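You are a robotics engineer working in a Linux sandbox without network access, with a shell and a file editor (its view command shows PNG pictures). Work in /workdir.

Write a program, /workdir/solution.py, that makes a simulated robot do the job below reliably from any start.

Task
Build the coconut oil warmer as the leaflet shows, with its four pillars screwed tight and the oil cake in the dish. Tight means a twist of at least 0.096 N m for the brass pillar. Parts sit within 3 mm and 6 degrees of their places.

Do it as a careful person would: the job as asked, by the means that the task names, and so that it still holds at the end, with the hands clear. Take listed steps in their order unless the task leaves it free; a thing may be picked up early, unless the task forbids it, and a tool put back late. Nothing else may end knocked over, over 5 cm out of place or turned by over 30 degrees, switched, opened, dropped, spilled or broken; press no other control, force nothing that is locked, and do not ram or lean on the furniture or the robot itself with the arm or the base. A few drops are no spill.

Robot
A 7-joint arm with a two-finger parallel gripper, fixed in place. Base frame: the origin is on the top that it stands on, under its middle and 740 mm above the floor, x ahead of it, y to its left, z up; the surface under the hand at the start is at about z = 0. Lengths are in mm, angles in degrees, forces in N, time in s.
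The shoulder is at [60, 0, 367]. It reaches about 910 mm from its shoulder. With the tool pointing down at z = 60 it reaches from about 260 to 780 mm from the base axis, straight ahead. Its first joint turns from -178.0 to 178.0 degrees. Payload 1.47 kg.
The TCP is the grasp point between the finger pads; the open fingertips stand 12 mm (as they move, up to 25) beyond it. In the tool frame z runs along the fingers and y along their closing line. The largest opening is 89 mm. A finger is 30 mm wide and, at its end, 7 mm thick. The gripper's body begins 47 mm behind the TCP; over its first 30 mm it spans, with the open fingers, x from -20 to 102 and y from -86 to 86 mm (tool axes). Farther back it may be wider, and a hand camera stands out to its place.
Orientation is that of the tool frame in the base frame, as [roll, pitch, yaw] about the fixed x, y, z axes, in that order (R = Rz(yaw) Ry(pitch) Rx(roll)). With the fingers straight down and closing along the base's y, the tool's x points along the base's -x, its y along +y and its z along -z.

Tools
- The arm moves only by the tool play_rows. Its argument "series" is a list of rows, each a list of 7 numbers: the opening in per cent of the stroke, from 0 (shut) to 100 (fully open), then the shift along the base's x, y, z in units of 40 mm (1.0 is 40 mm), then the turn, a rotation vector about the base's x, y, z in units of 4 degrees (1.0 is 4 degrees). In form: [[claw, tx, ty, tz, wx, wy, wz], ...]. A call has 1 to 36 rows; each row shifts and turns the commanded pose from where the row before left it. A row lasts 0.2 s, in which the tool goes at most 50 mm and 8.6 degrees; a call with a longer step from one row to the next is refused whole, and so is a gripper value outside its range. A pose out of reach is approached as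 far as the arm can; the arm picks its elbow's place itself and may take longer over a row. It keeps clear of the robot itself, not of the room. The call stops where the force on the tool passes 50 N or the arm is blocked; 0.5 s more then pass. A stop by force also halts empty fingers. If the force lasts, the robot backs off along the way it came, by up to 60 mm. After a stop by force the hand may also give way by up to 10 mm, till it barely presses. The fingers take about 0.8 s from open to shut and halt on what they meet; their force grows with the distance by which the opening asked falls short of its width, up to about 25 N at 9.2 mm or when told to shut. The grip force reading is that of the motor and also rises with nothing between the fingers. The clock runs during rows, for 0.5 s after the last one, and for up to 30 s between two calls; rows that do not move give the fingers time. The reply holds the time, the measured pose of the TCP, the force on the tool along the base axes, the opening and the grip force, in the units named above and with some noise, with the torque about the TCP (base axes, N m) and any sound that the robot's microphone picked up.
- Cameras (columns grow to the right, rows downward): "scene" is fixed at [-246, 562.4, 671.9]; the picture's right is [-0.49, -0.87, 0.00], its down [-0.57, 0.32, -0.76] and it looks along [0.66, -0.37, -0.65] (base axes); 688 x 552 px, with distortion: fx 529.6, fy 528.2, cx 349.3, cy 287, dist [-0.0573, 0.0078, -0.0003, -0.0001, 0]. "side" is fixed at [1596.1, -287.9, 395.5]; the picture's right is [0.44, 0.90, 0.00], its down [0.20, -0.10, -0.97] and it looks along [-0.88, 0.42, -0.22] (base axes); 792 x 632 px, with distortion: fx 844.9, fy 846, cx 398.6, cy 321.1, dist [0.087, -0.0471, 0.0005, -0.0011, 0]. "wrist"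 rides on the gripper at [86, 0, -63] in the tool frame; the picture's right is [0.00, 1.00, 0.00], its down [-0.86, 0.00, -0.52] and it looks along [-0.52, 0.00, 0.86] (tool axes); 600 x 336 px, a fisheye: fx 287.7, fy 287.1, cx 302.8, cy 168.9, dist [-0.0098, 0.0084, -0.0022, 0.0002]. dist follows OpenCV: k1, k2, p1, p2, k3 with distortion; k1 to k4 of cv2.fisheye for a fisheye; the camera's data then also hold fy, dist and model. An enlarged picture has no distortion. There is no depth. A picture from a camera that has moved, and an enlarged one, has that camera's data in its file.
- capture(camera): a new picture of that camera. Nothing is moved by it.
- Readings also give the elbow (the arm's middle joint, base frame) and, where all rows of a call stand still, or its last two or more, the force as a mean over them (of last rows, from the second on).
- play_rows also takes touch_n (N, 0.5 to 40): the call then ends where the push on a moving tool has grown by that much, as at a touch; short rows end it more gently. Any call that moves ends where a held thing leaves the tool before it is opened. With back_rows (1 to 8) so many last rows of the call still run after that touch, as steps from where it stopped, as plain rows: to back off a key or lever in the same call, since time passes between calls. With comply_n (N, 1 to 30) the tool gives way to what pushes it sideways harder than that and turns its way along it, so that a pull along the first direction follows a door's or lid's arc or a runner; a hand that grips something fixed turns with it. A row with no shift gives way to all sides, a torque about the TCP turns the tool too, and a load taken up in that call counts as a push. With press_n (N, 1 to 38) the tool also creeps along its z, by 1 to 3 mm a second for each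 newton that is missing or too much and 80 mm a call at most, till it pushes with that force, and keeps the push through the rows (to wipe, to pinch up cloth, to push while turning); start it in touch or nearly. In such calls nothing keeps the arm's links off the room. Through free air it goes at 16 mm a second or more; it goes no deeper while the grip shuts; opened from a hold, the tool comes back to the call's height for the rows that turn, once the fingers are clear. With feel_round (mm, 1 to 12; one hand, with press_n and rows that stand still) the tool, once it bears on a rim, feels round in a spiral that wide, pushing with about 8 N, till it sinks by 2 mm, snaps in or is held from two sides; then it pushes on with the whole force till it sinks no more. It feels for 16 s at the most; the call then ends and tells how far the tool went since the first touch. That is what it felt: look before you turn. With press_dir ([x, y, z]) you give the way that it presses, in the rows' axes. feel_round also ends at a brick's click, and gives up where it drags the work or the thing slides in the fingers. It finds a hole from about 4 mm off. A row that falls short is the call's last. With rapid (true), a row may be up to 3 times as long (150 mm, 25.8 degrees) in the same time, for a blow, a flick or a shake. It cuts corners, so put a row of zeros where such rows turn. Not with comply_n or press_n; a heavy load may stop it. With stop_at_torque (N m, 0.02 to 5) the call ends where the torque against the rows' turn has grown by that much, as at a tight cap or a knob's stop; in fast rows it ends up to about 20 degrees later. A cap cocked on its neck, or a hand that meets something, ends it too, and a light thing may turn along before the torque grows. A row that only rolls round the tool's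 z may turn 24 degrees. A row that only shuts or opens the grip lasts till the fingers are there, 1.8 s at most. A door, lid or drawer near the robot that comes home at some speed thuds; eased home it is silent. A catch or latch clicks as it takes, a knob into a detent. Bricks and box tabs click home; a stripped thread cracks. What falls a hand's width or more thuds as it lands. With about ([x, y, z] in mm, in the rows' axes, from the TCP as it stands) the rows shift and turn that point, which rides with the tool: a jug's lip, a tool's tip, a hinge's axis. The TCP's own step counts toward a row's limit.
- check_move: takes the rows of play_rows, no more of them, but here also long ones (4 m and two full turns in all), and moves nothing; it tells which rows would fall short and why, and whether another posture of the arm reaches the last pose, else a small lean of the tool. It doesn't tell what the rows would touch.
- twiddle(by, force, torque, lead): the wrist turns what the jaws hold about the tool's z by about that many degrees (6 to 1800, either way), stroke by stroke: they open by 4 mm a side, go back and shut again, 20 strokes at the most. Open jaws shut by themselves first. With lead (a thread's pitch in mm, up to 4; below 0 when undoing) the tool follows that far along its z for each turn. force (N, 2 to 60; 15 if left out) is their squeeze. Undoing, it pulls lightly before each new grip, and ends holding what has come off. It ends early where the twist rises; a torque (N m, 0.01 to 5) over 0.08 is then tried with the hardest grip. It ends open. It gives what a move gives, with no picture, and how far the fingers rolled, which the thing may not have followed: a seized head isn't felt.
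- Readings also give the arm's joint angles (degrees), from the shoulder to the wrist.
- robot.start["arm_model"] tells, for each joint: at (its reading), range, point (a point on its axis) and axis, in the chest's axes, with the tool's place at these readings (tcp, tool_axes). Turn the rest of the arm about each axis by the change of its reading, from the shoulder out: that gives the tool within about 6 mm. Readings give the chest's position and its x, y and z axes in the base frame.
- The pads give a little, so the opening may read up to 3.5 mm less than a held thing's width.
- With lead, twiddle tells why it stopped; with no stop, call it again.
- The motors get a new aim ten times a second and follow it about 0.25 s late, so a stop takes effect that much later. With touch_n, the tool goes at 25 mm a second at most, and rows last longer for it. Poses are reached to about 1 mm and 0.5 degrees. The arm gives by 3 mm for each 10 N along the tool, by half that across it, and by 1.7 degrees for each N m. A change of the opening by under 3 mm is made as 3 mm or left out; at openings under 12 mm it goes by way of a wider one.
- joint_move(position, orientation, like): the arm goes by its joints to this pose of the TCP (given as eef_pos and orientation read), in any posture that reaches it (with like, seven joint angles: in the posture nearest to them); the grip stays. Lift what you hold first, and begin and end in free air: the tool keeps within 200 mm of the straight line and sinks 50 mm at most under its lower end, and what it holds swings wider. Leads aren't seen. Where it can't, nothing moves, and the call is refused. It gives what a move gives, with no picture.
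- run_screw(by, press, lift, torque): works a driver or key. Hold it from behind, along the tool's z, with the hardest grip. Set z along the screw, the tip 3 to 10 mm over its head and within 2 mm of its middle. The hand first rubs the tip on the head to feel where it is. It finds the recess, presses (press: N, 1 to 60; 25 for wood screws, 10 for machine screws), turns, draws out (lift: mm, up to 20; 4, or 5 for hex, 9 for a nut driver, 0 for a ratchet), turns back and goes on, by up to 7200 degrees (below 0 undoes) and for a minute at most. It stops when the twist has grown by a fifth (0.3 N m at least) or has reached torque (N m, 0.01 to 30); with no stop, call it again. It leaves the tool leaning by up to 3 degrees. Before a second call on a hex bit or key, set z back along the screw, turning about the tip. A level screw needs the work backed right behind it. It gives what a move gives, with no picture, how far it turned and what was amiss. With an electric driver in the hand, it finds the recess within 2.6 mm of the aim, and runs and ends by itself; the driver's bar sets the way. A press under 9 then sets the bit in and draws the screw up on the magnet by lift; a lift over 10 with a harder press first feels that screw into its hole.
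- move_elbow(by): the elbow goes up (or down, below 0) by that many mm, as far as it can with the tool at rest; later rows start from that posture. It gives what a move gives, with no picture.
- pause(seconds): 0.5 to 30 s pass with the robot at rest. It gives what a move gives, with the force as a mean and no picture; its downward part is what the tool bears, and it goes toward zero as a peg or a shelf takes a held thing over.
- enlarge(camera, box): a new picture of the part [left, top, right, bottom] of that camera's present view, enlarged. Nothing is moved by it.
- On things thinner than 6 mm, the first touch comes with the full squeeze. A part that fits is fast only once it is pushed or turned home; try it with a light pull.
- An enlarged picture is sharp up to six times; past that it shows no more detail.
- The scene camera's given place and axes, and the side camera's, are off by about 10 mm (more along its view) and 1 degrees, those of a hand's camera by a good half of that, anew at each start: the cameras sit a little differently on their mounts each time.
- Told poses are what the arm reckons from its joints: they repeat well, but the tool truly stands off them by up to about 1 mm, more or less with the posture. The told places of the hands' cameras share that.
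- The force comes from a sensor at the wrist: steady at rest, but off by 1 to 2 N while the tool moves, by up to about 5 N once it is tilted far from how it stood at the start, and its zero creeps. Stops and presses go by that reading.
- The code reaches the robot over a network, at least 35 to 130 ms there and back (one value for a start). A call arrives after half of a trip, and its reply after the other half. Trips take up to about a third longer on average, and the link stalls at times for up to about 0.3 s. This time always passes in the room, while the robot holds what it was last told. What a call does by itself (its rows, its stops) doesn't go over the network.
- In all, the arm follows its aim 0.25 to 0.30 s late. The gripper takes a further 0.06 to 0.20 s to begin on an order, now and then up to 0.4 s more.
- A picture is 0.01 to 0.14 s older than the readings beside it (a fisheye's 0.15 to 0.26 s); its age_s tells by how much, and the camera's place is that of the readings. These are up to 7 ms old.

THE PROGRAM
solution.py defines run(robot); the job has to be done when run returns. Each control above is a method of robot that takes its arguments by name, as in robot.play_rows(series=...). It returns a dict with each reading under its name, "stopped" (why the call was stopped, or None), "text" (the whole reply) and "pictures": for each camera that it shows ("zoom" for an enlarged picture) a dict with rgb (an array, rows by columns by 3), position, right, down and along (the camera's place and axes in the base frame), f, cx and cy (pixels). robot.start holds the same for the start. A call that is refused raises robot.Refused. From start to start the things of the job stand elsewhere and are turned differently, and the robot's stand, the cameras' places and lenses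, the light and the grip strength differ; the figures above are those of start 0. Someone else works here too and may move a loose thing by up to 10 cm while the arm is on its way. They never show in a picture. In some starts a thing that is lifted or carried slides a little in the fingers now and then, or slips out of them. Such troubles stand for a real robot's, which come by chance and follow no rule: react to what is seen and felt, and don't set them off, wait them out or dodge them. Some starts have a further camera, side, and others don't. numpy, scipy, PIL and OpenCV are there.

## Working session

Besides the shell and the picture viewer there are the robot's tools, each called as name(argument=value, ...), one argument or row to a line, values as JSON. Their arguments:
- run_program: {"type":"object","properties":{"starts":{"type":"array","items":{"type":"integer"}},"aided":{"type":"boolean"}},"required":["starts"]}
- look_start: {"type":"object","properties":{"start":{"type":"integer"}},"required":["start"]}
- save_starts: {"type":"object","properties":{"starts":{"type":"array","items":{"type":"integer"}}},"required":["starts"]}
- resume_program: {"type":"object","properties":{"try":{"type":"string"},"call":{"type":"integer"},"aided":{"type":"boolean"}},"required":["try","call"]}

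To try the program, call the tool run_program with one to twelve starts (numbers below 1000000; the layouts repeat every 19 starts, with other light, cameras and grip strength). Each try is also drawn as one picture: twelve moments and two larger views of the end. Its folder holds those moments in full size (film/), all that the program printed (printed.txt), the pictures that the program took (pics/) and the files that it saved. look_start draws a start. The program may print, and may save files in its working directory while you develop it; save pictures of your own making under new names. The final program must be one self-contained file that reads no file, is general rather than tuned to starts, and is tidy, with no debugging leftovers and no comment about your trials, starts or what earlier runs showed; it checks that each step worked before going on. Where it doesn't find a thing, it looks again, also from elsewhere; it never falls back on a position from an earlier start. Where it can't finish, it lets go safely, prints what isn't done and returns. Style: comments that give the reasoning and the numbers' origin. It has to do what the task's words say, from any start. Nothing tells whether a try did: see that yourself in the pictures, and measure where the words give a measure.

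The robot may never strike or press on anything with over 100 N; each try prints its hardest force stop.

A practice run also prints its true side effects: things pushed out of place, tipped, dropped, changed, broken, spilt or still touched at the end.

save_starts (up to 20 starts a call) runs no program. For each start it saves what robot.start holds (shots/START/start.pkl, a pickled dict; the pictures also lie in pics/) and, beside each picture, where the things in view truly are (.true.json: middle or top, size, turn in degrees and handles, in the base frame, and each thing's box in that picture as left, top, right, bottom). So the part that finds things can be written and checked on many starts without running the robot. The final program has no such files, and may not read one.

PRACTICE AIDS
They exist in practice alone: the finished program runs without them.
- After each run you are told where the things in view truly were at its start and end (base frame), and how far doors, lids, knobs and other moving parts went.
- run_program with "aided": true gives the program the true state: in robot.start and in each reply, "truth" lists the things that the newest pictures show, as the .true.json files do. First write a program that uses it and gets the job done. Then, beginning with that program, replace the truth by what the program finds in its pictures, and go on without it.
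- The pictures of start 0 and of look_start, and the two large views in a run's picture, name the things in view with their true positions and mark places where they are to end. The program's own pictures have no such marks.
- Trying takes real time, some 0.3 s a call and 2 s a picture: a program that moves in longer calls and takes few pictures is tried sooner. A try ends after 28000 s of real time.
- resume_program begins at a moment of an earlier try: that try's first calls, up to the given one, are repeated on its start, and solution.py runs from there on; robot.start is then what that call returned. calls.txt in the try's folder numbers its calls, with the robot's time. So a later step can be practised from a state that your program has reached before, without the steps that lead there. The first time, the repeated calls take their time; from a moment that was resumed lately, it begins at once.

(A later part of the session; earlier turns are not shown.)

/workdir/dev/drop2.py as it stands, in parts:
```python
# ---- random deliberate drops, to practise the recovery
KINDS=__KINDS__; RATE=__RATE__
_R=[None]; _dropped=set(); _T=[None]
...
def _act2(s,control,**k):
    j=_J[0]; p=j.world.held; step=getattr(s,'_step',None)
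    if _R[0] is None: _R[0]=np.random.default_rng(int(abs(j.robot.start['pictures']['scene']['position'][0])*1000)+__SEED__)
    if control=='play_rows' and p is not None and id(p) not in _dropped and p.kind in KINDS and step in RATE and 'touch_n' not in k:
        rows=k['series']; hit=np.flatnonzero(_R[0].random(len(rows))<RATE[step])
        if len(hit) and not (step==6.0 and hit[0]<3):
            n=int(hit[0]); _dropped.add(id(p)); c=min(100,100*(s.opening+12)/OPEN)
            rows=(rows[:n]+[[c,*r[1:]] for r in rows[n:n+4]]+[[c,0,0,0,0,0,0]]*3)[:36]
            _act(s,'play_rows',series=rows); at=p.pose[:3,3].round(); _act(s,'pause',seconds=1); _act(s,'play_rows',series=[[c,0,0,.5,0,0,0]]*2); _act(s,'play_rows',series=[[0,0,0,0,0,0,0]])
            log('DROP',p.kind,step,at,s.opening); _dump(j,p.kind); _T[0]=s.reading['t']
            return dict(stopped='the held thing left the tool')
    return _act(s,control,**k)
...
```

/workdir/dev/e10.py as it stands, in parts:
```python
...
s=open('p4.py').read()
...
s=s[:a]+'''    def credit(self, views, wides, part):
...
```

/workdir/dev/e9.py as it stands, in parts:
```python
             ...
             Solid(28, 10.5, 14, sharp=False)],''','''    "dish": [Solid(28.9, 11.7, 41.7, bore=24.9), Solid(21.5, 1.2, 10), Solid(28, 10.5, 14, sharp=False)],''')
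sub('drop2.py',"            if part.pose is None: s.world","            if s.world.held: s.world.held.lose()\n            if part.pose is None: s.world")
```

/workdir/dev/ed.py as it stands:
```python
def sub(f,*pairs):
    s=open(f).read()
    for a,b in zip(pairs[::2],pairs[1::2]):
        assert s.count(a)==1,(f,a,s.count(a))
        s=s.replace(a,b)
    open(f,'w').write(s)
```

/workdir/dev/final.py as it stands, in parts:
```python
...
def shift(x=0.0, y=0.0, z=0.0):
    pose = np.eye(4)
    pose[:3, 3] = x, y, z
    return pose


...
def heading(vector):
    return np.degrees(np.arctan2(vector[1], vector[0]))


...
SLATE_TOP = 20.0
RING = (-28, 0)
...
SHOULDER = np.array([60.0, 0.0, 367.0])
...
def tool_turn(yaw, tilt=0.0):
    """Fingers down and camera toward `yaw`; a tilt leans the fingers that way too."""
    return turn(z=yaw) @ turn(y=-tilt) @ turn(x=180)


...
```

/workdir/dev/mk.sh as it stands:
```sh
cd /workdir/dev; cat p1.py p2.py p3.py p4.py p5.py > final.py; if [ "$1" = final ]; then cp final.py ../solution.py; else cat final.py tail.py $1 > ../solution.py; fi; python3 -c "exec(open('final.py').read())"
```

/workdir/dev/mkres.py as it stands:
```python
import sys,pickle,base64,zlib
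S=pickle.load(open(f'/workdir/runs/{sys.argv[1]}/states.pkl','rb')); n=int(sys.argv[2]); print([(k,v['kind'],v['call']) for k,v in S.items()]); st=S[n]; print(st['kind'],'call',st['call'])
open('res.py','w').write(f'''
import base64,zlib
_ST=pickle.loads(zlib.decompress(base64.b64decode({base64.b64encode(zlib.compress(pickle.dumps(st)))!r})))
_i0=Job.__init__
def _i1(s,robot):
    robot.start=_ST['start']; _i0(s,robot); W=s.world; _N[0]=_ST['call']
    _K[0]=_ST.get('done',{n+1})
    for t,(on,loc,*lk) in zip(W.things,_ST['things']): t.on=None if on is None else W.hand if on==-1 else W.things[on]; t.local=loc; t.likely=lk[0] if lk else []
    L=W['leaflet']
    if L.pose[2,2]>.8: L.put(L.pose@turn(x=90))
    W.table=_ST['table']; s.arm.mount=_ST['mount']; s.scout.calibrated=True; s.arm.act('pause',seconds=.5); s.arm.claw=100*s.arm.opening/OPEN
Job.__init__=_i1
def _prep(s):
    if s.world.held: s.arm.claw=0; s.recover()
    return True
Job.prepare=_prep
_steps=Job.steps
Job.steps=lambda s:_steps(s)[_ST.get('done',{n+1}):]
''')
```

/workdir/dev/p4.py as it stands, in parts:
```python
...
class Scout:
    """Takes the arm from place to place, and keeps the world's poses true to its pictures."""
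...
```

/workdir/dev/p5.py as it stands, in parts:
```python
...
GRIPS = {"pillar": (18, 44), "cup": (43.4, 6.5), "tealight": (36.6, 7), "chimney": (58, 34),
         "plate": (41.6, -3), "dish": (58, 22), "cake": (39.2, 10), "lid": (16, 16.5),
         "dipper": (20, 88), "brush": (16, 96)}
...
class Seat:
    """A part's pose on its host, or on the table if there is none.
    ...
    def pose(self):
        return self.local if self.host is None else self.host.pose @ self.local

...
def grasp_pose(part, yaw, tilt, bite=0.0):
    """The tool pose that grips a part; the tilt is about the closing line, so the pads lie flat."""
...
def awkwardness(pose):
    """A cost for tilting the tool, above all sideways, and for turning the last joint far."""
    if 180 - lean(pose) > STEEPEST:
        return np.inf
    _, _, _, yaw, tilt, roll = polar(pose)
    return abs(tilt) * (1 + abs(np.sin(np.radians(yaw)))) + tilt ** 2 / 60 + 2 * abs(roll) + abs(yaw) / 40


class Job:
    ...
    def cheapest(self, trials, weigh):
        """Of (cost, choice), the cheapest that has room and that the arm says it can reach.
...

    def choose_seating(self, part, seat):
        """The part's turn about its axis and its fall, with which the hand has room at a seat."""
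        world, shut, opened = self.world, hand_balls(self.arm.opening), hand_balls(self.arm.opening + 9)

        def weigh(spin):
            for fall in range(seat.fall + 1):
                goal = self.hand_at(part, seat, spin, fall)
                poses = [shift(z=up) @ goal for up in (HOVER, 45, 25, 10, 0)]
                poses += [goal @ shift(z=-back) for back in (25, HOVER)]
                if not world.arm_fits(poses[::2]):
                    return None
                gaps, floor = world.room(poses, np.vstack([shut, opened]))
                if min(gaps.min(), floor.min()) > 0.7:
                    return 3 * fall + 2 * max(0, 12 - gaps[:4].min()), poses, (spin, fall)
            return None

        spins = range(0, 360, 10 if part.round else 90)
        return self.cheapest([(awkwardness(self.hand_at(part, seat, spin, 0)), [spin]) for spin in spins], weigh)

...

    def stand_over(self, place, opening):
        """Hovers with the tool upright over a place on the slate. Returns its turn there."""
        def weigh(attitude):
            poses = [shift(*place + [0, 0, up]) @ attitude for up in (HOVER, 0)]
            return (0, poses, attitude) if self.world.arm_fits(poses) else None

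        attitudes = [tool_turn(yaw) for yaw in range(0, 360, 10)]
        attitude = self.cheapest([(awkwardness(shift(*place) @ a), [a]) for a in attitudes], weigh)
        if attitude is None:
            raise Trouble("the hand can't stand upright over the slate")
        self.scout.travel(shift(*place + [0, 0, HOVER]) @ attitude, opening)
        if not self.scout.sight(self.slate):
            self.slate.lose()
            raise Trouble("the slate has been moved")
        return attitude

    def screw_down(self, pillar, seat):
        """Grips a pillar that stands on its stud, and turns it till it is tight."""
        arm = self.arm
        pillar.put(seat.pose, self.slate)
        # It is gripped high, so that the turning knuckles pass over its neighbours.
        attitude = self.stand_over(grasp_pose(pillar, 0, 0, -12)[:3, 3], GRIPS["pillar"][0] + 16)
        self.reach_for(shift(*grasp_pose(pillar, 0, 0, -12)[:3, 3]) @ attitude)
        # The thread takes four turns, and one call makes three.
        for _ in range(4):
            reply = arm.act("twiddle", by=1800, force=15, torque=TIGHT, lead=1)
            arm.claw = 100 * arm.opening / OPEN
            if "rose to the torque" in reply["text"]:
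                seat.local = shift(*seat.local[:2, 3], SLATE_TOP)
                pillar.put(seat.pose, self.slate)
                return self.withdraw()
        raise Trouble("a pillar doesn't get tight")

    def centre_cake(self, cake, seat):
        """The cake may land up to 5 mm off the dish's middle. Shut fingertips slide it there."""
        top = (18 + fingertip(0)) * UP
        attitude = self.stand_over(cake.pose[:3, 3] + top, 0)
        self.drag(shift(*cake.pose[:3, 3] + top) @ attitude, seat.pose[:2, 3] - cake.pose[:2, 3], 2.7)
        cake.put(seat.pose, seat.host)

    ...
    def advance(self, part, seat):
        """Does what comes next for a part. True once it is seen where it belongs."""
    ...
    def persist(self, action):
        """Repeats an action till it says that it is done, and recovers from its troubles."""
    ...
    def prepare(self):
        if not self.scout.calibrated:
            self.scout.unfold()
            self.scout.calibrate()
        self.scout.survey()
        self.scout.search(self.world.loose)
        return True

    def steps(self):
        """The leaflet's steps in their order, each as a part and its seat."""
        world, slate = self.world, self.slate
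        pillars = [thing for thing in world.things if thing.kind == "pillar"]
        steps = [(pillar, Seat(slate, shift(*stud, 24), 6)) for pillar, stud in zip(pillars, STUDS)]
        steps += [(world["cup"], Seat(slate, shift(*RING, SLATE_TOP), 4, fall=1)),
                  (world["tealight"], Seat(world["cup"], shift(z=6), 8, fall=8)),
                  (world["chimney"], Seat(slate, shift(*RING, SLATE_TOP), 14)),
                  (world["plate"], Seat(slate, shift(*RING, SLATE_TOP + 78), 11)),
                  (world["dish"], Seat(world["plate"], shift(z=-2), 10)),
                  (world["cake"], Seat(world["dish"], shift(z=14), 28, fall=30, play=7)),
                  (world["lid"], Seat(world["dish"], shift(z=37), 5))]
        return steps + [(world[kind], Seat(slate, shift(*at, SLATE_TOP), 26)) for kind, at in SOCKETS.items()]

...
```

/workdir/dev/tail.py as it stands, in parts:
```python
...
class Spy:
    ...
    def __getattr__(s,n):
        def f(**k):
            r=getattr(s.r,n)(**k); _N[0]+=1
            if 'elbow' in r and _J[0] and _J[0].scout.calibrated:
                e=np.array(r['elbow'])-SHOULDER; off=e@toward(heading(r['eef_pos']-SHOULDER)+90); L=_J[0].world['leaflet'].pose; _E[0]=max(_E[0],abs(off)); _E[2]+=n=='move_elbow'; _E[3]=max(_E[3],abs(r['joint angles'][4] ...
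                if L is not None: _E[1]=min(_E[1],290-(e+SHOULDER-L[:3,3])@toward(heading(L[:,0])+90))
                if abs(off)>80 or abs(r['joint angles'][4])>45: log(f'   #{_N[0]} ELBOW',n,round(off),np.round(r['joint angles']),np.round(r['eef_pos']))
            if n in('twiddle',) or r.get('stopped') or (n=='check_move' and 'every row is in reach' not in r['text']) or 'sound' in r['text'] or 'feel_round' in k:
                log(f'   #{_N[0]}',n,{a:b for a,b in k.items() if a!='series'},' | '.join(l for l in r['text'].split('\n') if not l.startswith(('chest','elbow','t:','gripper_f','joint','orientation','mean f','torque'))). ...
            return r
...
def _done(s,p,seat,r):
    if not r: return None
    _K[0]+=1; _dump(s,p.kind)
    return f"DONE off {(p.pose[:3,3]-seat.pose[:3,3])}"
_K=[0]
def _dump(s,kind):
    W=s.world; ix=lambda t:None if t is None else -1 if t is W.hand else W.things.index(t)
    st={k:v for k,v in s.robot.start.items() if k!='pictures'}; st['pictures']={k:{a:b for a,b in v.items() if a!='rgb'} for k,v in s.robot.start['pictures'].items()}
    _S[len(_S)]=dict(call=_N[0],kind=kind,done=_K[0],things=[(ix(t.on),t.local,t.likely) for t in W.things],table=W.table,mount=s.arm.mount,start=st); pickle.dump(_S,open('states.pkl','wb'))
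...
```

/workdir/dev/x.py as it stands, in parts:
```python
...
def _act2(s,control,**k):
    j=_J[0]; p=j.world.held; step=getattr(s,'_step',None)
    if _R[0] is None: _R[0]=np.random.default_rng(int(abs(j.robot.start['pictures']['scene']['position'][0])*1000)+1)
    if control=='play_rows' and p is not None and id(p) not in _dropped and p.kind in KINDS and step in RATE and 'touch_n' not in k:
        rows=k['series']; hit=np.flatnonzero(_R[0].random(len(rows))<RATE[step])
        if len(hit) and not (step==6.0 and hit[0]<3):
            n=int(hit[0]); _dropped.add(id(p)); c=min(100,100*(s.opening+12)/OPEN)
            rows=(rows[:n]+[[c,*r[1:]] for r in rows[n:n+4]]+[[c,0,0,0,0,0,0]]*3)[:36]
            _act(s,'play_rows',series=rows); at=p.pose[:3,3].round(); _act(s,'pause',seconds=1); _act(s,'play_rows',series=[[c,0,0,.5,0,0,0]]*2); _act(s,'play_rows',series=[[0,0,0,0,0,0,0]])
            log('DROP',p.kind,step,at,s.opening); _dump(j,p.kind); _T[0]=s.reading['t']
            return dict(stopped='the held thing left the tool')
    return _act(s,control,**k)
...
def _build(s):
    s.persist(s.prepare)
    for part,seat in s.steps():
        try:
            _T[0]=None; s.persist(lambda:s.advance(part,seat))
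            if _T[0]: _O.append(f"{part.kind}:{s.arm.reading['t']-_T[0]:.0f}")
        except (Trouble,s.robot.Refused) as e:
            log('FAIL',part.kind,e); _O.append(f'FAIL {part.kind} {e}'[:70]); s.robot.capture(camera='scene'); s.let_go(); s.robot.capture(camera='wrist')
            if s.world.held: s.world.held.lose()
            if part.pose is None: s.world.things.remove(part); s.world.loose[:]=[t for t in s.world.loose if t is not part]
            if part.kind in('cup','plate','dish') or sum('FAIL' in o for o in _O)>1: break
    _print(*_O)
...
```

```bash
cd /workdir/dev && cp p5.py p5_031.py && python3 - <<'E'
from ed import sub
sub('p5.py','''    def stand_over(self, place, opening):
        """Hovers with the tool upright over a place on the slate. Returns its turn there."""''','''    def stand_over(self, place, opening, yaw):
        """Hovers upright over a place on the slate, if it can at this yaw. Returns its turn there."""''',
'''        attitudes = [tool_turn(yaw) for yaw in range(0, 360, 10)]
        attitude = self.cheapest([(awkwardness(shift(*place) @ a), [a]) for a in attitudes], weigh)
''','''        yaw += heading(place - SHOULDER)
        attitude = self.cheapest([(abs(off), [tool_turn(yaw + off)]) for off in range(-180, 180, 10)], weigh)
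''','''        attitude = self.stand_over(grasp_pose(pillar, 0, 0, -12)[:3, 3], GRIPS["pillar"][0] + 16)
''','''        # A stroke turns by 160 degrees, and the elbow drifts least if that is 80 to either side.
        attitude = self.stand_over(grasp_pose(pillar, 0, 0, -12)[:3, 3], GRIPS["pillar"][0] + 16, 80)
''','attitude = self.stand_over(cake.pose[:3, 3] + top, 0)','attitude = self.stand_over(cake.pose[:3, 3] + top, 0, 0)')
E
python3 mkres.py 031_start55 0; cat res.py > x.py; cat >> x.py <<'E'
_steps2=Job.steps
def _b(s):
    s.prepare()
    for part,seat in _steps2(s)[:3]: s.persist(lambda:s.advance(part,seat))
Job.build=_b
E
sed -i "s/if n in('twiddle',) or/if n=='twiddle': log('   joints',np.round(r['joint angles']),round(off))\n            if n in('twiddle',) or/" tail.py; sh mk.sh x.py
```

```text
[(0, 'pillar', 94), (1, 'pillar', 146), (2, 'pillar', 199), (3, 'pillar', 256), (4, 'cup', 289), (5, 'tealight', 324), (6, 'chimney', 359), (7, 'plate', 397), (8, 'dish', 430), (9, 'cake', 494), (10, 'lid', 526), (11, 'dipper', 562), (12, 'brush', 593), (13, 'lid', 601), (14, 'dipper', 606), (15, 'brush', 611)]
pillar call 94
```

resume_program(
  try="031_start55",
  call=94,
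  aided=true,
)

```text
start 55: the program ran to its end; ended at 672 s after 159 calls; force stops 0; side effects: none; picture: runs/032_start55/film.png
truly, at the start (base frame, mm): slate base middle [388.0, -167.0, 23.0], turned -154.0 degrees; candle cup middle [631.0, -111.0, 7.0], turned -44.0 degrees; tealight middle [466.0, 11.0, 9.0], turned 24.0 degrees; glass chimney middle [326.0, 256.0, 28.0], turned -151.0 degrees; top plate middle [220.0, 31.0, 16.0], turned 145.0 degrees; teal dish middle [713.0, -284.0, 21.0], turned -110.0 degrees; coconut oil cake middle [812.0, -183.0, 9.0], turned 114.0 degrees; teal lid middle [368.0, 81.0, 15.0], turned -168.0 degrees; round brush middle [520.0, -376.0, 69.0], turned 149.0 degrees; oil dipper middle [473.0, -347.0, 63.0], turned 149.0 degrees; brass pillar middle [597.0, -357.0, 50.0], turned 149.0 degrees; brass pillar middle [550.0, -328.0, 50.0], turned 149.0 degrees; brass pillar middle [502.0, -299.0, 50.0], turned 149.0 degrees; brass pillar middle [568.0, -405.0, 50.0], turned 149.0 degrees; plate rest middle [220.0, 31.0, 6.0], turned 145.0 degrees
truly, at the end (base frame, mm): slate base middle [386.0, -166.0, 23.0], turned -154.0 degrees; candle cup middle [631.0, -111.0, 7.0], turned -44.0 degrees; tealight middle [466.0, 11.0, 9.0], turned 24.0 degrees; glass chimney middle [326.0, 256.0, 28.0], turned -151.0 degrees; top plate middle [220.0, 31.0, 16.0], turned 145.0 degrees; teal dish middle [713.0, -284.0, 21.0], turned -110.0 degrees; coconut oil cake middle [812.0, -183.0, 9.0], turned 114.0 degrees; teal lid middle [368.0, 81.0, 15.0], turned -168.0 degrees; round brush middle [520.0, -376.0, 69.0], turned 149.0 degrees; oil dipper middle [473.0, -347.0, 63.0], turned 149.0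 degrees; brass pillar middle [390.0, -215.0, 65.0], turned 172.0 degrees; brass pillar middle [349.0, -133.0, 65.0], turned 108.0 degrees; brass pillar middle [431.0, -92.0, 65.0], turned -117.0 degrees; brass pillar middle [472.0, -174.0, 65.0], turned 166.0 degrees; parts block middle [535.0, -352.0, 11.0], turned 149.0 degrees; leaflet middle [261.0, -421.0, 133.0], turned 126.0 degrees
sim 671.6 real 568 elbow [122. 220.   2.  45.] MB 165
```

```bash
cd /workdir/runs; grep "twiddle\|joints\|screw_down" 032_start55/log.txt | cut -c1-260;
```

```text
 263.6    joints [ 49.  12. -66. 158.  34.  20. 176.] 65
 263.6    #138 twiddle {'by': 1800, 'force': 15, 'torque': 0.16, 'lead': 1} eef_pos: [351.4, -134.6, 103.9] | wrist_force: [0.2, 0.0, -0.2] | width: 28.1 | fingers rolled: 1180.0 | strokes: 7
 326.5    joints [ 18.   4. -40. 161.   8.  16.  40.] 16
 326.5    #139 twiddle {'by': 1800, 'force': 15, 'torque': 0.16, 'lead': 1} eef_pos: [348.5, -133.8, 104.3] | wrist_force: [0.0, 0.3, 0.2] | width: 28.1 | fingers rolled: 258.0 | strokes: 4 | stopped: the twist at the wrist rose to the torque asked for
 364.4 #142 screw_down pillar [317. -25. 184. -45.   1.   0.] w28.1 g0.1 e-56 (135s)
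 416.6    #192 ELBOW twiddle 87 [ 42.  20. -50. 146.  36.  25. 175.] [430. -92. 104.]
 416.6    joints [ 42.  20. -50. 146.  36.  25. 175.] 87
 416.6    #192 twiddle {'by': 1800, 'force': 15, 'torque': 0.16, 'lead': 1} eef_pos: [430.5, -92.2, 104.5] | wrist_force: [0.3, -0.1, 0.1] | width: 28.1 | fingers rolled: 1180.0 | strokes: 7
 479.7    joints [  9.  13. -21. 147.  11.  21.  38.] 26
 479.7    #193 twiddle {'by': 1800, 'force': 15, 'torque': 0.16, 'lead': 1} eef_pos: [430.7, -91.7, 104.4] | wrist_force: [0.8, 0.0, -0.5] | width: 28.1 | fingers rolled: 233.0 | strokes: 4 | stopped: the twist at the wrist rose to the torque asked for
 517.7 #196 screw_down pillar [381. -14. 184. -46.   0.  -0.] w28.1 g0.1 e-5 (129s)
 571.3    #247 ELBOW twiddle 122 [ 30.  32. -50. 131.  45.  35. 169.] [ 471. -175.  105.]
 571.3    joints [ 30.  32. -50. 131.  45.  35. 169.] 122
 571.3    #247 twiddle {'by': 1800, 'force': 15, 'torque': 0.16, 'lead': 1} eef_pos: [471.1, -175.2, 105.4] | wrist_force: [0.7, -0.1, -0.4] | width: 28.1 | fingers rolled: 1180.0 | strokes: 7
 633.5    joints [  1.  22. -23. 133.  18.  27.  41.] 44
 633.5    #248 twiddle {'by': 1800, 'force': 15, 'torque': 0.16, 'lead': 1} eef_pos: [471.2, -174.7, 105.8] | wrist_force: [0.2, 0.2, -0.5] | width: 28.1 | fingers rolled: 239.0 | strokes: 4 | stopped: the twist at the wrist rose to the torque asked for
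 671.6 #251 screw_down pillar [446. -23. 185. -54.   0.   0.] w28.1 g0.1 e23 (125s)
```

```bash
cd /workdir/dev && cp p5_031.py p5.py; cd ../runs; for s in 031_start5[2-9] 031_start60 030_*; do echo -n "$s "; grep -E "(lower|advance) (plate|dish|cake|lid) |choose_seating (dish|lid)" $s/log.txt | sed -E 's/ +/ /g; s/^ ?[0-9.]+ #[0-9]+ //; s/lean.*//; s/\([0-9]+s\)//; s/True off//; s/DONE off//; s/advance/=/; s/lower/v/; s/choose_seating//; s/fall.*//' | tr '\n' ' '; echo; done; head -c 600 ../shots/3/pics/*scene*.true.json
```

```text
031_start52 v plate  [-0.17 -0.33 0.83]  = plate  [-0.86 -0.05 0. ]   dish [408. 32. 139. 0. 0. 0.]  v dish  [0.41 0.37 0.44]  = dish  [0.29 0.29 0. ]  v cake  [ 0.45 0.04 19.49]  = cake  [ 1.44 -0.88 0. ]   lid [409. 32. 174. -5. 1. -0.]  v lid  [ 0.59 0.25 -0.43]  = lid  [1.06 0.48 0. ]  = lid  [0.92 0.4 0. ]  
031_start53 v plate  [ 0.08 -0.5 0.42]  = plate  [0.22 0.61 0. ]   dish [511. 33. 140. 0. 10. 0.]  v dish  [ 0.33 -0.42 -0.19]  = dish  [ 0.03 -0.08 0. ]  v cake  [ 0.02 -0.17 19.36]  = cake  [-0.34 0.3 0. ]   lid [510. 33. 174. -4. 0. -0.]  v lid  [ 0.25 0.29 -0.75]  = lid  [0.72 1.08 0. ]  = lid  [0.31 0.93 0. ]  
031_start54 v plate  [-0.24 0.57 1. ]  = plate  [-1.1 0.24 0. ]   dish [464. 12. 139. 3. 6. -0.]  v dish  [0.33 0.48 0.33]  = dish  [-0.15 0.45 0. ]  v cake  [ 0.08 0.15 18.91]  = cake  [-0.6 -1.59 0. ]   lid [464. 12. 176. 2. -25. 0.]  v lid  [ 0.77 0.02 -0.42]  = lid  [0.76 0.33 0. ]  = lid  [ 0.08 -0.18 0. ]  
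031_start55 v plate  [-0.03 -0.59 0.97]  = plate  [-0.48 1.14 0. ]   dish [370. -23. 141. 5. 0. 0.]  v dish  [-0.37 -0.29 0.55]  = dish  [-0.34 0.21 0. ]  v cake  [ 0.23 0.49 18.63]  = cake  [0.84 0.56 0. ]   lid [370. -23. 174. 3. 0. 0.]  v lid  [ 0. -0.08 -0.83]  = lid  [0.08 0.02 0. ]  = lid  [ 0.28 -0.14 0. ]  
031_start56 v plate  [ 0.06 -0.25 0.97]  = plate  [-0.23 -0.02 0. ]   dish [512. 33. 141. 3. 42. -0.]  v dish  [ 1.16 -2.54 -2.12]  = dish  [ 1.4 -0.78 0. ]  v cake  [-0.05 -0.42 20.03]  = cake  [ 0.84 -1. 0. ]   lid [518. 33. 174. -2. 2. 0.]  v lid  [ 0.3 -0.05 -0.25]  = lid  [-0.09 -0.04 0. ]  = lid  [ 0.23 -0.09 0. ]  
031_start57 v plate  [0.04 0.2 0.38]  = plate  [-0. 0.51 0. ]   dish [440. 34. 141. 2. -10. -0.]  v dish  [ 0.37 0.32 -0.59]  = dish  [0.42 0.36 0. ]  v cake  [ 0.03 -0.28 17.62]  = cake  [ 0.43 -1.21 0. ]   lid [444. 34. 177. -2. 21. 0.]  v lid  [ 0.14 0.07 -1.02]  = lid  [0.14 0.68 0. ]  = lid  [0.33 0.8 0. ]  
031_start58 v plate  [-0.09 0.13 0.91]  = plate  [-1.16 0.55 0. ]   dish [402. 36. 140. -1. 11. -0.]  v dish  [-0.21 0.5 -0.12]  = dish  [-0.06 0.29 0. ]  v cake  [ 0.25 0.06 18.49]  = cake  [1.25 0.39 0. ]   lid [400. 36. 174. -4. 0. 0.]   lid [399. 36. 180. -4. 1. -0.]  v lid  [ 0.55 0.09 -0.94]  = lid  [0.4 0.35 0. ]  = lid  [0.4 0.22 0. ]  
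031_start59 v plate  [-0.16 -0.53 0.78]  = plate  [-0.28 -1.1 0. ]   dish [444. 35. 142. 1. 26. 1.]  v dish  [0.75 0.87 0.6 ]  = dish  [-0.07 -0.05 0. ]  v cake  [ 0.23 0.25 19.38]  = cake  [-0.48 0.38 0. ]   lid [445. 35. 174. -4. 1. 0.]  v lid  [ 0.01 0.7 -1.04]  = lid  [0.49 2.16 0. ]  = lid  [-0.13 1.11 0. ]  
031_start60 v plate  [ 0.14 -0.13 0.54]  = plate  [-0.83 -0.16 0. ]   dish [401. 16. 140. 2. 0. -0.]  v dish  [ 0.14 0.08 -0.08]  = dish  [-0.38 0.22 0. ]  v cake  [ 0.4 -0.47 21.34]  = cake  [-0.7 0.85 0. ]   lid [402. 16. 177. -2. -25. 0.]  v lid  [ 0.5 0.68 -0.76]  = lid  [-0.39 -0.49 0. ]  = lid  [-0.87 -0.72 0. ]  
030_start43 v plate  [0.16 0.04 0.36]  = plate  [-0.01 0.17 0. ]   dish [568. 37. 140. -34. -25. 0.]  v dish  [0.15 0.14 0.42]  = dish  [-0.46 -0.03 0. ]  v cake  [-0.41 -0.54 18.4 ]  = cake  [ 1.27 -0.07 0. ]   lid [568. 37. 175. -5. 0. 0.]  v lid  [ 0.81 0.69 -1.26]  = lid  [1.23 1.39 0. ]  = lid  [0.68 0.94 0. ]  
030_start44 v plate  [0.25 0.07 0.82]  = plate  [-0.02 0.04 0. ]   dish [509. -21. 141. 3. -25. -0.]  v dish  [ 0.22 -0.35 0.66]  = dish  [-0.31 0.02 0. ]  v cake  [ 0.07 -0.18 20.79]  = cake  [-0.67 -0.42 0. ]   lid [509. -21. 177. -3. 21. 0.]  v lid  [ 0.59 -0.6 -0.81]  = lid  [-0.04 -0.22 0. ]  = lid  [-0.03 -0.26 0. ]  
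{"time_s": 0.0, "things": [{"name": "slate base", "centre": [422.0, 105.0, 23.0], "size": [210.0, 150.0, 46.0], "yaw": -173.0, "tilt": 0, "foot_top_z": [0.0, 46.0], "box": [242, 220, 340, 314]}, {"name": "candle cup", "centre": [443.0, 367.0, 7.0], "size": [43.0, 43.0, 14.0], "yaw": 109.0, "tilt": 0, "foot_top_z": [0.0, 14.0], "box": [430, 282, 456, 305]}, {"name": "tealight", "centre": [221.0, 248.0, 9.0], "size": [37.0, 36.0, 18.0], "yaw": -178.0, "tilt": 0, "foot_top_z": [0.0, 18.0], "box": [379, 201, 398, 219]}, {"name": "glass chimney", "centre": [296.0, 322.0, 28.0], "size": [58.0, 57.0,
```

```bash
cd /workdir/dev && python3 - <<'E'
from ed import sub
sub('p5.py','''                  (world["dish"], Seat(world["plate"], shift(z=-2), 10)),
''','''                  # The dish is aimed at the slate's ring, lest each part's play add to the last's.
                  (world["dish"], Seat(slate, shift(*RING, SLATE_TOP + 76), 10)),
''')
s=open('drop2.py').read()
s=s.replace("_dump(j,p.kind); _T[0]=s.reading['t']","_dump(j,p.kind); _T[0]=s.reading['t']; _C[0]=0")
s=s.replace("except (Trouble,s.robot.Refused) as e:","except (Trouble,Cap,s.robot.Refused) as e:\n            _C[0]=0")
s=s.replace("_T[0]=None; s.persist","_T[0]=None; _C[0]=0; s.persist")
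s+='''
class Cap(Exception): pass
_C=[0]; _ex=Scout.examine
def _ex2(s,*a):
    _C[0]+=1
    if _C[0]>8: raise Cap('too many looks')
    return _ex(s,*a)
Scout.examine=_ex2
'''
open('drop2.py','w').write(s)
E
sed 's/__KINDS__/list(GRIPS)/; s/__RATE__/{6.0:1\/40,32.0:1\/14,15.0:1\/15}/; s/__SEED__/2/' drop2.py > x.py; sh mk.sh x.py; cat fl.py; free -m
```

```text
import sys,re
# prints the log from each failing drop to its FAIL, without fit lines, repeats folded
for run in sys.argv[2:]:
    L=open(f'/workdir/runs/{run}/log.txt').read().split('\n'); print('==',run)
    for i,l in enumerate(L):
        if ' FAIL ' in l:
            j=max(k for k in range(i) if ' DROP ' in L[k] or ' DONE ' in L[k] or ' FAIL ' in L[k] or 'prepare' in L[k])
            out=[re.sub(r' +',' ',re.sub(r'\(\d+s\)|; the commanded.*','',x))[:150] for x in L[j:i+1] if ' fit ' not in x and 'ELBOW' not in x]
            n=int(sys.argv[1]); print('\n'.join(out if len(out)<=n+3 else out[:n]+[f'... {len(out)-n-3} more']+out[-3:])); print()
               total        used        free      shared  buff/cache   available
Mem:            3984         437        3369          13         436        3546
Swap:              0           0           0
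```

run_program(
  starts=[44,45,46,47,48,49,50],
  aided=true,
)

```text
start 44: the program ran to its end; ended at 2593 s after 1486 calls; force stops 0; side effects: warmer pillar was dropped, not set down; warmer dish was dropped, not set down; warmer cup was dropped, not set down; picture: runs/033_start44/film.png
truly, at the start (base frame, mm): slate base middle [517.0, -164.0, 23.0], turned 128.0 degrees; candle cup middle [504.0, 162.0, 7.0], turned 117.0 degrees; tealight middle [798.0, -178.0, 9.0], turned -150.0 degrees; glass chimney middle [883.0, -72.0, 28.0], turned -165.0 degrees; top plate middle [678.0, 59.0, 16.0], turned -18.0 degrees; teal dish middle [183.0, 29.0, 21.0], turned -9.0 degrees; coconut oil cake middle [45.0, -176.0, 9.0], turned -145.0 degrees; teal lid middle [828.0, 94.0, 15.0], turned 15.0 degrees; round brush middle [371.0, 125.0, 69.0], turned -28.0 degrees; oil dipper middle [420.0, 98.0, 63.0], turned -28.0 degrees; brass pillar middle [295.0, 102.0, 50.0], turned -28.0 degrees; brass pillar middle [344.0, 75.0, 50.0], turned -28.0 degrees; brass pillar middle [394.0, 49.0, 50.0], turned -28.0 degrees; brass pillar middle [321.0, 151.0, 50.0], turned -28.0 degrees; parts block middle [358.0, 100.0, 11.0], turned -28.0 degrees; leaflet middle [401.0, 311.0, 133.0], turned 2.0 degrees
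truly, at the end (base frame, mm): slate base middle [516.0, -164.0, 23.0], turned 128.0 degrees; candle cup middle [534.0, -187.0, 27.0], turned 60.0 degrees; tealight middle [534.0, -188.0, 35.0], turned -34.0 degrees; glass chimney middle [534.0, -186.0, 48.0], turned 48.0 degrees; top plate middle [534.0, -186.0, 102.0], turned -52.0 degrees; teal dish middle [484.0, -126.0, 41.0], turned -27.0 degrees; coconut oil cake middle [45.0, -176.0, 9.0], turned -145.0 degrees; teal lid middle [828.0, 94.0, 15.0], turned 15.0 degrees; round brush middle [370.0, 125.0, 69.0], turned -28.0 degrees; oil dipper middle [420.0, 98.0, 63.0], turned -28.0 degrees; brass pillar middle [469.0, -179.0, 65.0], turned -167.0 degrees; brass pillar middle [541.0, -122.0, 65.0], turned -151.0 degrees; brass pillar middle [599.0, -194.0, 65.0], turned -78.0 degrees; brass pillar middle [526.0, -251.0, 65.0], turned 151.0 degrees
pillar:396 pillar:288 pillar:193 pillar:250 cup:50 tealight:160 chimney:311 plate:91 FAIL dish too many looks
sim 2592.8 real 3251 elbow [249. 301.  38. 174.] MB 375

start 45: the program ran to its end; ended at 2047 s after 1200 calls; force stops 0; side effects: none; picture: runs/033_start45/film.png
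truly, at the start (base frame, mm): slate base middle [404.0, 337.0, 23.0], turned 148.0 degrees; candle cup middle [567.0, 124.0, 7.0], turned 42.0 degrees; tealight middle [448.0, 122.0, 9.0], turned -118.0 degrees; glass chimney middle [723.0, 358.0, 28.0], turned 7.0 degrees; top plate middle [520.0, 496.0, 16.0], turned 20.0 degrees; teal dish middle [178.0, 56.0, 21.0], turned 179.0 degrees; coconut oil cake middle [291.0, -71.0, 9.0], turned 157.0 degrees; teal lid middle [646.0, 212.0, 15.0], turned 84.0 degrees; round brush middle [232.0, 207.0, 69.0], turned 40.0 degrees; oil dipper middle [276.0, 242.0, 63.0], turned 40.0 degrees; brass pillar middle [225.0, 128.0, 50.0], turned 40.0 degrees; brass pillar middle [268.0, 163.0, 50.0], turned 40.0 degrees; brass pillar middle [311.0, 199.0, 50.0], turned 40.0 degrees; brass pillar middle [189.0, 171.0, 50.0], turned 40.0 degrees; leaflet middle [265.0, 610.0, 133.0], turned 46.0 degrees; plate rest middle [520.0, 496.0, 6.0], turned 20.0 degrees
truly, at the end (base frame, mm): slate base middle [403.0, 336.0, 23.0], turned 148.0 degrees; candle cup middle [426.0, 320.0, 27.0], turned 72.0 degrees; tealight middle [426.0, 321.0, 35.0], turned -109.0 degrees; glass chimney middle [427.0, 322.0, 48.0], turned 112.0 degrees; top plate middle [427.0, 321.0, 102.0], turned 148.0 degrees; teal dish middle [426.0, 321.0, 117.0], turned 146.0 degrees; coconut oil cake middle [428.0, 320.0, 119.0], turned -154.0 degrees; teal lid middle [427.0, 321.0, 147.0], turned 100.0 degrees; round brush middle [317.0, 351.0, 84.0], turned 55.0 degrees; oil dipper middle [354.0, 408.0, 78.0], turned 21.0 degrees; brass pillar middle [363.0, 307.0, 65.0], turned 63.0 degrees; brass pillar middle [412.0, 385.0, 65.0], turned 164.0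 degrees; brass pillar middle [490.0, 335.0, 65.0], turned 68.0 degrees; brass pillar middle [441.0, 258.0, 65.0], turned 11.0 degrees; leaflet middle [265.0, 610.0, 133.0], turned 46.0 degrees; plate rest middle [518.0, 496.0, 6.0], turned 20.0 degrees
pillar:190 pillar:194 pillar:222 cup:126 tealight:80 chimney:218 plate:87 dish:122 cake:72 lid:46 dipper:48 brush:48
sim 2046.3 real 2623 elbow [ 94. 375.  10.  37.] MB 370

start 46: the program ran to its end; ended at 1952 s after 2519 calls; force stops 0; side effects: none; picture: runs/033_start46/film.png
truly, at the start (base frame, mm): slate base middle [377.0, -340.0, 23.0], turned 137.0 degrees; candle cup middle [487.0, -256.0, 7.0], turned -126.0 degrees; tealight middle [242.0, 19.0, 9.0], turned 70.0 degrees; glass chimney middle [362.0, -67.0, 28.0], turned -145.0 degrees; top plate middle [147.0, -187.0, 16.0], turned 135.0 degrees; teal dish middle [346.0, -502.0, 21.0], turned 166.0 degrees; coconut oil cake middle [621.0, -422.0, 9.0], turned 133.0 degrees; teal lid middle [200.0, -405.0, 15.0], turned -16.0 degrees; round brush middle [512.0, -516.0, 69.0], turned 122.0 degrees; oil dipper middle [482.0, -469.0, 63.0], turned 122.0 degrees; brass pillar middle [589.0, -533.0, 50.0], turned 122.0 degrees; brass pillar middle [559.0, -486.0, 50.0], turned 122.0 degrees; brass pillar middle [529.0, -439.0, 50.0], turned 122.0 degrees; brass pillar middle [542.0, -563.0, 50.0], turned 122.0 degrees
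truly, at the end (base frame, mm): slate base middle [377.0, -340.0, 23.0], turned 137.0 degrees; candle cup middle [488.0, -254.0, 7.0], turned -126.0 degrees; tealight middle [242.0, 19.0, 9.0], turned 70.0 degrees; glass chimney middle [362.0, -67.0, 28.0], turned -145.0 degrees; top plate middle [147.0, -187.0, 16.0], turned 135.0 degrees; teal dish middle [346.0, -502.0, 21.0], turned 166.0 degrees; coconut oil cake middle [621.0, -422.0, 9.0], turned 133.0 degrees; teal lid middle [200.0, -405.0, 15.0], turned -16.0 degrees; round brush middle [512.0, -516.0, 69.0], turned 122.0 degrees; oil dipper middle [482.0, -469.0, 63.0], turned 122.0 degrees; brass pillar middle [332.0, -361.0, 65.0], turned 25.0 degrees; brass pillar middle [395.0, -294.0, 65.0], turned 87.0 degrees; brass pillar middle [424.0, -160.0, 45.0], turned 163.0 degrees; brass pillar middle [542.0, -563.0, 50.0], turned 122.0 degrees
pillar:351 FAIL pillar too many looks FAIL pillar too many looks
sim 1952.2 real 3288 elbow [266. 483.  98. 174.] MB 378

start 47: the program ran to its end; ended at 2293 s after 1363 calls; force stops 0; side effects: none; picture: runs/033_start47/film.png
truly, at the start (base frame, mm): slate base middle [426.0, 304.0, 23.0], turned 84.0 degrees; candle cup middle [339.0, 134.0, 7.0], turned -50.0 degrees; tealight middle [28.0, 331.0, 9.0], turned 3.0 degrees; glass chimney middle [262.0, 330.0, 28.0], turned 94.0 degrees; top plate middle [211.0, 149.0, 16.0], turned 147.0 degrees; teal dish middle [752.0, 170.0, 21.0], turned -152.0 degrees; coconut oil cake middle [616.0, 338.0, 9.0], turned -24.0 degrees; teal lid middle [342.0, 29.0, 15.0], turned 83.0 degrees; round brush middle [486.0, 44.0, 69.0], turned -180.0 degrees; oil dipper middle [430.0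, 43.0, 63.0], turned -180.0 degrees; brass pillar middle [542.0, 100.0, 50.0], turned -180.0 degrees; brass pillar middle [486.0, 100.0, 50.0], turned -180.0 degrees; brass pillar middle [430.0, 99.0, 50.0], turned -180.0 degrees; brass pillar middle [542.0, 44.0, 50.0], turned -180.0 degrees; leaflet middle [365.0, -124.0, 133.0], turned -180.0 degrees; parts block middle [486.0, 72.0, 11.0], turned -180.0 degrees
truly, at the end (base frame, mm): slate base middle [425.0, 303.0, 23.0], turned 85.0 degrees; candle cup middle [423.0, 276.0, 27.0], turned -59.0 degrees; tealight middle [423.0, 276.0, 35.0], turned -105.0 degrees; glass chimney middle [422.0, 275.0, 48.0], turned 141.0 degrees; top plate middle [423.0, 275.0, 102.0], turned -6.0 degrees; teal dish middle [423.0, 274.0, 117.0], turned -116.0 degrees; coconut oil cake middle [427.0, 275.0, 129.0], turned -76.0 degrees; teal lid middle [630.0, 210.0, 15.0], turned 104.0 degrees; round brush middle [486.0, 43.0, 69.0], turned -180.0 degrees; oil dipper middle [430.0, 43.0, 63.0], turned -180.0 degrees; brass pillar middle [381.0, 326.0, 65.0], turned -151.0 degrees; brass pillar middle [473.0, 317.0, 65.0], turned -123.0 degrees; brass pillar middle [464.0, 225.0, 65.0], turned 122.0 degrees; brass pillar middle [372.0, 234.0, 65.0], turned -147.0 degrees; parts block middle [486.0, 71.0, 11.0], turned -180.0 degrees; leaflet middle [365.0, -124.0, 133.0], turned -180.0 degrees
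pillar:188 pillar:282 pillar:159 pillar:160 cup:159 tealight:77 chimney:82 plate:102 dish:128 FAIL cake too many looks FAIL lid the lid won't go down into its place
sim 2292.7 real 2977 elbow [ 98. 223.  23.  48.] MB 346

start 48: the program ran to its end; ended at 2704 s after 1633 calls; force stops 0; side effects: none; picture: runs/033_start48/film.png
truly, at the start (base frame, mm): slate base middle [555.0, -140.0, 23.0], turned 138.0 degrees; candle cup middle [362.0, -265.0, 7.0], turned -70.0 degrees; tealight middle [403.0, 67.0, 9.0], turned 170.0 degrees; glass chimney middle [258.0, 151.0, 28.0], turned 165.0 degrees; top plate middle [283.0, -97.0, 16.0], turned 158.0 degrees; teal dish middle [545.0, -386.0, 21.0], turned 25.0 degrees; coconut oil cake middle [759.0, -115.0, 9.0], turned -177.0 degrees; teal lid middle [412.0, -203.0, 15.0], turned 136.0 degrees; round brush middle [658.0, -357.0, 69.0], turned 143.0 degrees; oil dipper middle [613.0, -324.0, 63.0], turned 143.0 degrees; brass pillar middle [736.0, -346.0, 50.0], turned 143.0 degrees; brass pillar middle [691.0, -312.0, 50.0], turned 143.0 degrees; brass pillar middle [647.0, -279.0, 50.0], turned 143.0 degrees; brass pillar middle [703.0, -391.0, 50.0], turned 143.0 degrees; plate rest middle [283.0, -97.0, 6.0], turned 158.0 degrees
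truly, at the end (base frame, mm): slate base middle [555.0, -140.0, 23.0], turned 139.0 degrees; candle cup middle [577.0, -159.0, 27.0], turned -62.0 degrees; tealight middle [576.0, -158.0, 35.0], turned 129.0 degrees; glass chimney middle [577.0, -159.0, 48.0], turned 111.0 degrees; top plate middle [577.0, -159.0, 102.0], turned 139.0 degrees; teal dish middle [576.0, -159.0, 117.0], turned 83.0 degrees; coconut oil cake middle [575.0, -160.0, 119.0], turned 81.0 degrees; teal lid middle [577.0, -159.0, 147.0], turned 149.0 degrees; round brush middle [473.0, -113.0, 84.0], turned 27.0 degrees; oil dipper middle [428.0, -344.0, 9.0], turned 40.0 degrees; brass pillar middle [511.0, -163.0, 65.0], turned 176.0 degrees; brass pillar middle [572.0, -93.0, 65.0], turned 125.0 degrees; brass pillar middle [641.0, -154.0, 65.0], turned 93.0 degrees; brass pillar middle [580.0, -223.0, 65.0], turned 142.0 degrees; parts block middle [675.0, -335.0, 11.0], turned 143.0 degrees; plate rest middle [243.0, -235.0, 6.0], turned 116.0 degrees
pillar:158 pillar:184 pillar:263 cup:79 tealight:109 chimney:378 plate:200 dish:84 cake:129 lid:75 FAIL dipper too many looks brush:139
sim 2702.8 real 3462 elbow [156. 272.  23.  69.] MB 366

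start 49: the program ran to its end; ended at 2248 s after 1431 calls; force stops 0; side effects: none; picture: runs/033_start49/film.png
truly, at the start (base frame, mm): slate base middle [440.0, 235.0, 23.0], turned 180.0 degrees; candle cup middle [385.0, 395.0, 7.0], turned 79.0 degrees; tealight middle [283.0, 284.0, 9.0], turned 4.0 degrees; glass chimney middle [414.0, 92.0, 28.0], turned 120.0 degrees; top plate middle [255.0, 99.0, 16.0], turned -174.0 degrees; teal dish middle [600.0, 100.0, 21.0], turned 180.0 degrees; coconut oil cake middle [695.0, 75.0, 9.0], turned 19.0 degrees; teal lid middle [246.0, 384.0, 15.0], turned -172.0 degrees; round brush middle [716.0, 238.0, 69.0], turned -163.0 degrees; oil dipper middle [662.0, 222.0, 63.0], turned -163.0 degrees; brass pillar middle [753.0, 308.0, 50.0], turned -163.0 degrees; brass pillar middle [699.0, 292.0, 50.0], turned -163.0 degrees; brass pillar middle [646.0, 275.0, 50.0], turned -163.0 degrees; brass pillar middle [769.0, 255.0, 50.0], turned -163.0 degrees; leaflet middle [365.0, -112.0, 133.0], turned 174.0 degrees; plate rest middle [255.0, 99.0, 6.0], turned -174.0 degrees
truly, at the end (base frame, mm): slate base middle [440.0, 235.0, 23.0], turned 180.0 degrees; candle cup middle [468.0, 235.0, 27.0], turned 105.0 degrees; tealight middle [468.0, 234.0, 35.0], turned -48.0 degrees; glass chimney middle [469.0, 235.0, 48.0], turned 28.0 degrees; top plate middle [469.0, 235.0, 102.0], turned 90.0 degrees; teal dish middle [468.0, 234.0, 117.0], turned -150.0 degrees; coconut oil cake middle [469.0, 233.0, 119.0], turned 56.0 degrees; teal lid middle [469.0, 234.0, 147.0], turned 165.0 degrees; round brush middle [360.0, 201.0, 84.0], turned -106.0 degrees; oil dipper middle [360.0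, 269.0, 78.0], turned -114.0 degrees; brass pillar middle [422.0, 189.0, 65.0], turned -148.0 degrees; brass pillar middle [422.0, 281.0, 65.0], turned 178.0 degrees; brass pillar middle [574.0, 206.0, 9.0], turned -152.0 degrees; brass pillar middle [514.0, 188.0, 65.0], turned 141.0 degrees; plate rest middle [255.0, 98.0, 6.0], turned -174.0 degrees; leaflet middle [365.0, -112.0, 133.0], turned 174.0 degrees
pillar:184 pillar:214 FAIL pillar too many looks pillar:257 cup:398 tealight:45 chimney:84 plate:84 lid:71 dipper:77 brush:74
sim 2247.0 real 3133 elbow [174. 191.  23.  53.] MB 354

start 50: the program ran to its end; ended at 2041 s after 1257 calls; force stops 0; side effects: warmer pillar was dropped, not set down; warmer lid was dropped, not set down; warmer pillar was dropped, not set down; warmer plate was dropped, not set down; warmer pillar was dropped, not set down; picture: runs/033_start50/film.png
truly, at the start (base frame, mm): slate base middle [542.0, 63.0, 23.0], turned 87.0 degrees; candle cup middle [445.0, 383.0, 7.0], turned 173.0 degrees; tealight middle [149.0, 256.0, 9.0], turned 74.0 degrees; glass chimney middle [285.0, 323.0, 28.0], turned 156.0 degrees; top plate middle [305.0, 66.0, 16.0], turned 159.0 degrees; teal dish middle [868.0, 36.0, 21.0], turned 147.0 degrees; coconut oil cake middle [630.0, 360.0, 9.0], turned 145.0 degrees; teal lid middle [384.0, 233.0, 15.0], turned 171.0 degrees; round brush middle [752.0, 199.0, 69.0], turned -173.0 degrees; oil dipper middle [696.0, 192.0, 63.0], turned -173.0 degrees; brass pillar middle [800.0, 261.0, 50.0], turned -173.0 degrees; brass pillar middle [745.0, 254.0, 50.0], turned -173.0 degrees; brass pillar middle [689.0, 247.0, 50.0], turned -173.0 degrees; brass pillar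 middle [807.0, 205.0, 50.0], turned -173.0 degrees; leaflet middle [532.0, -183.0, 133.0], turned 176.0 degrees; plate rest middle [305.0, 66.0, 6.0], turned 159.0 degrees
truly, at the end (base frame, mm): slate base middle [540.0, 63.0, 23.0], turned 87.0 degrees; candle cup middle [539.0, 35.0, 27.0], turned 114.0 degrees; tealight middle [539.0, 35.0, 35.0], turned -4.0 degrees; glass chimney middle [539.0, 34.0, 48.0], turned 105.0 degrees; top plate middle [538.0, 34.0, 102.0], turned 87.0 degrees; teal dish middle [539.0, 35.0, 117.0], turned 167.0 degrees; coconut oil cake middle [539.0, 34.0, 119.0], turned 143.0 degrees; teal lid middle [539.0, 35.0, 147.0], turned 61.0 degrees; round brush middle [511.0, 144.0, 84.0], turned -169.0 degrees; oil dipper middle [578.0, 141.0, 78.0], turned -174.0 degrees; brass pillar middle [495.0, 83.0, 65.0], turned -178.0 degrees; brass pillar middle [587.0, 78.0, 65.0], turned 157.0 degrees; brass pillar middle [582.0, -14.0, 65.0], turned 113.0 degrees; brass pillar middle [958.0, 475.0, 9.0], turned 63.0 degrees; parts block middle [747.0, 227.0, 11.0], turned -173.0 degrees
pillar:225 pillar:204 FAIL pillar the hand has no way to the pillar cup:80 tealight:110 chimney:50 plate:178 dish:86 cake:64 lid:106 brush:45
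sim 2039.7 real 2608 elbow [ 99. 257.  12.  53.] MB 365
```

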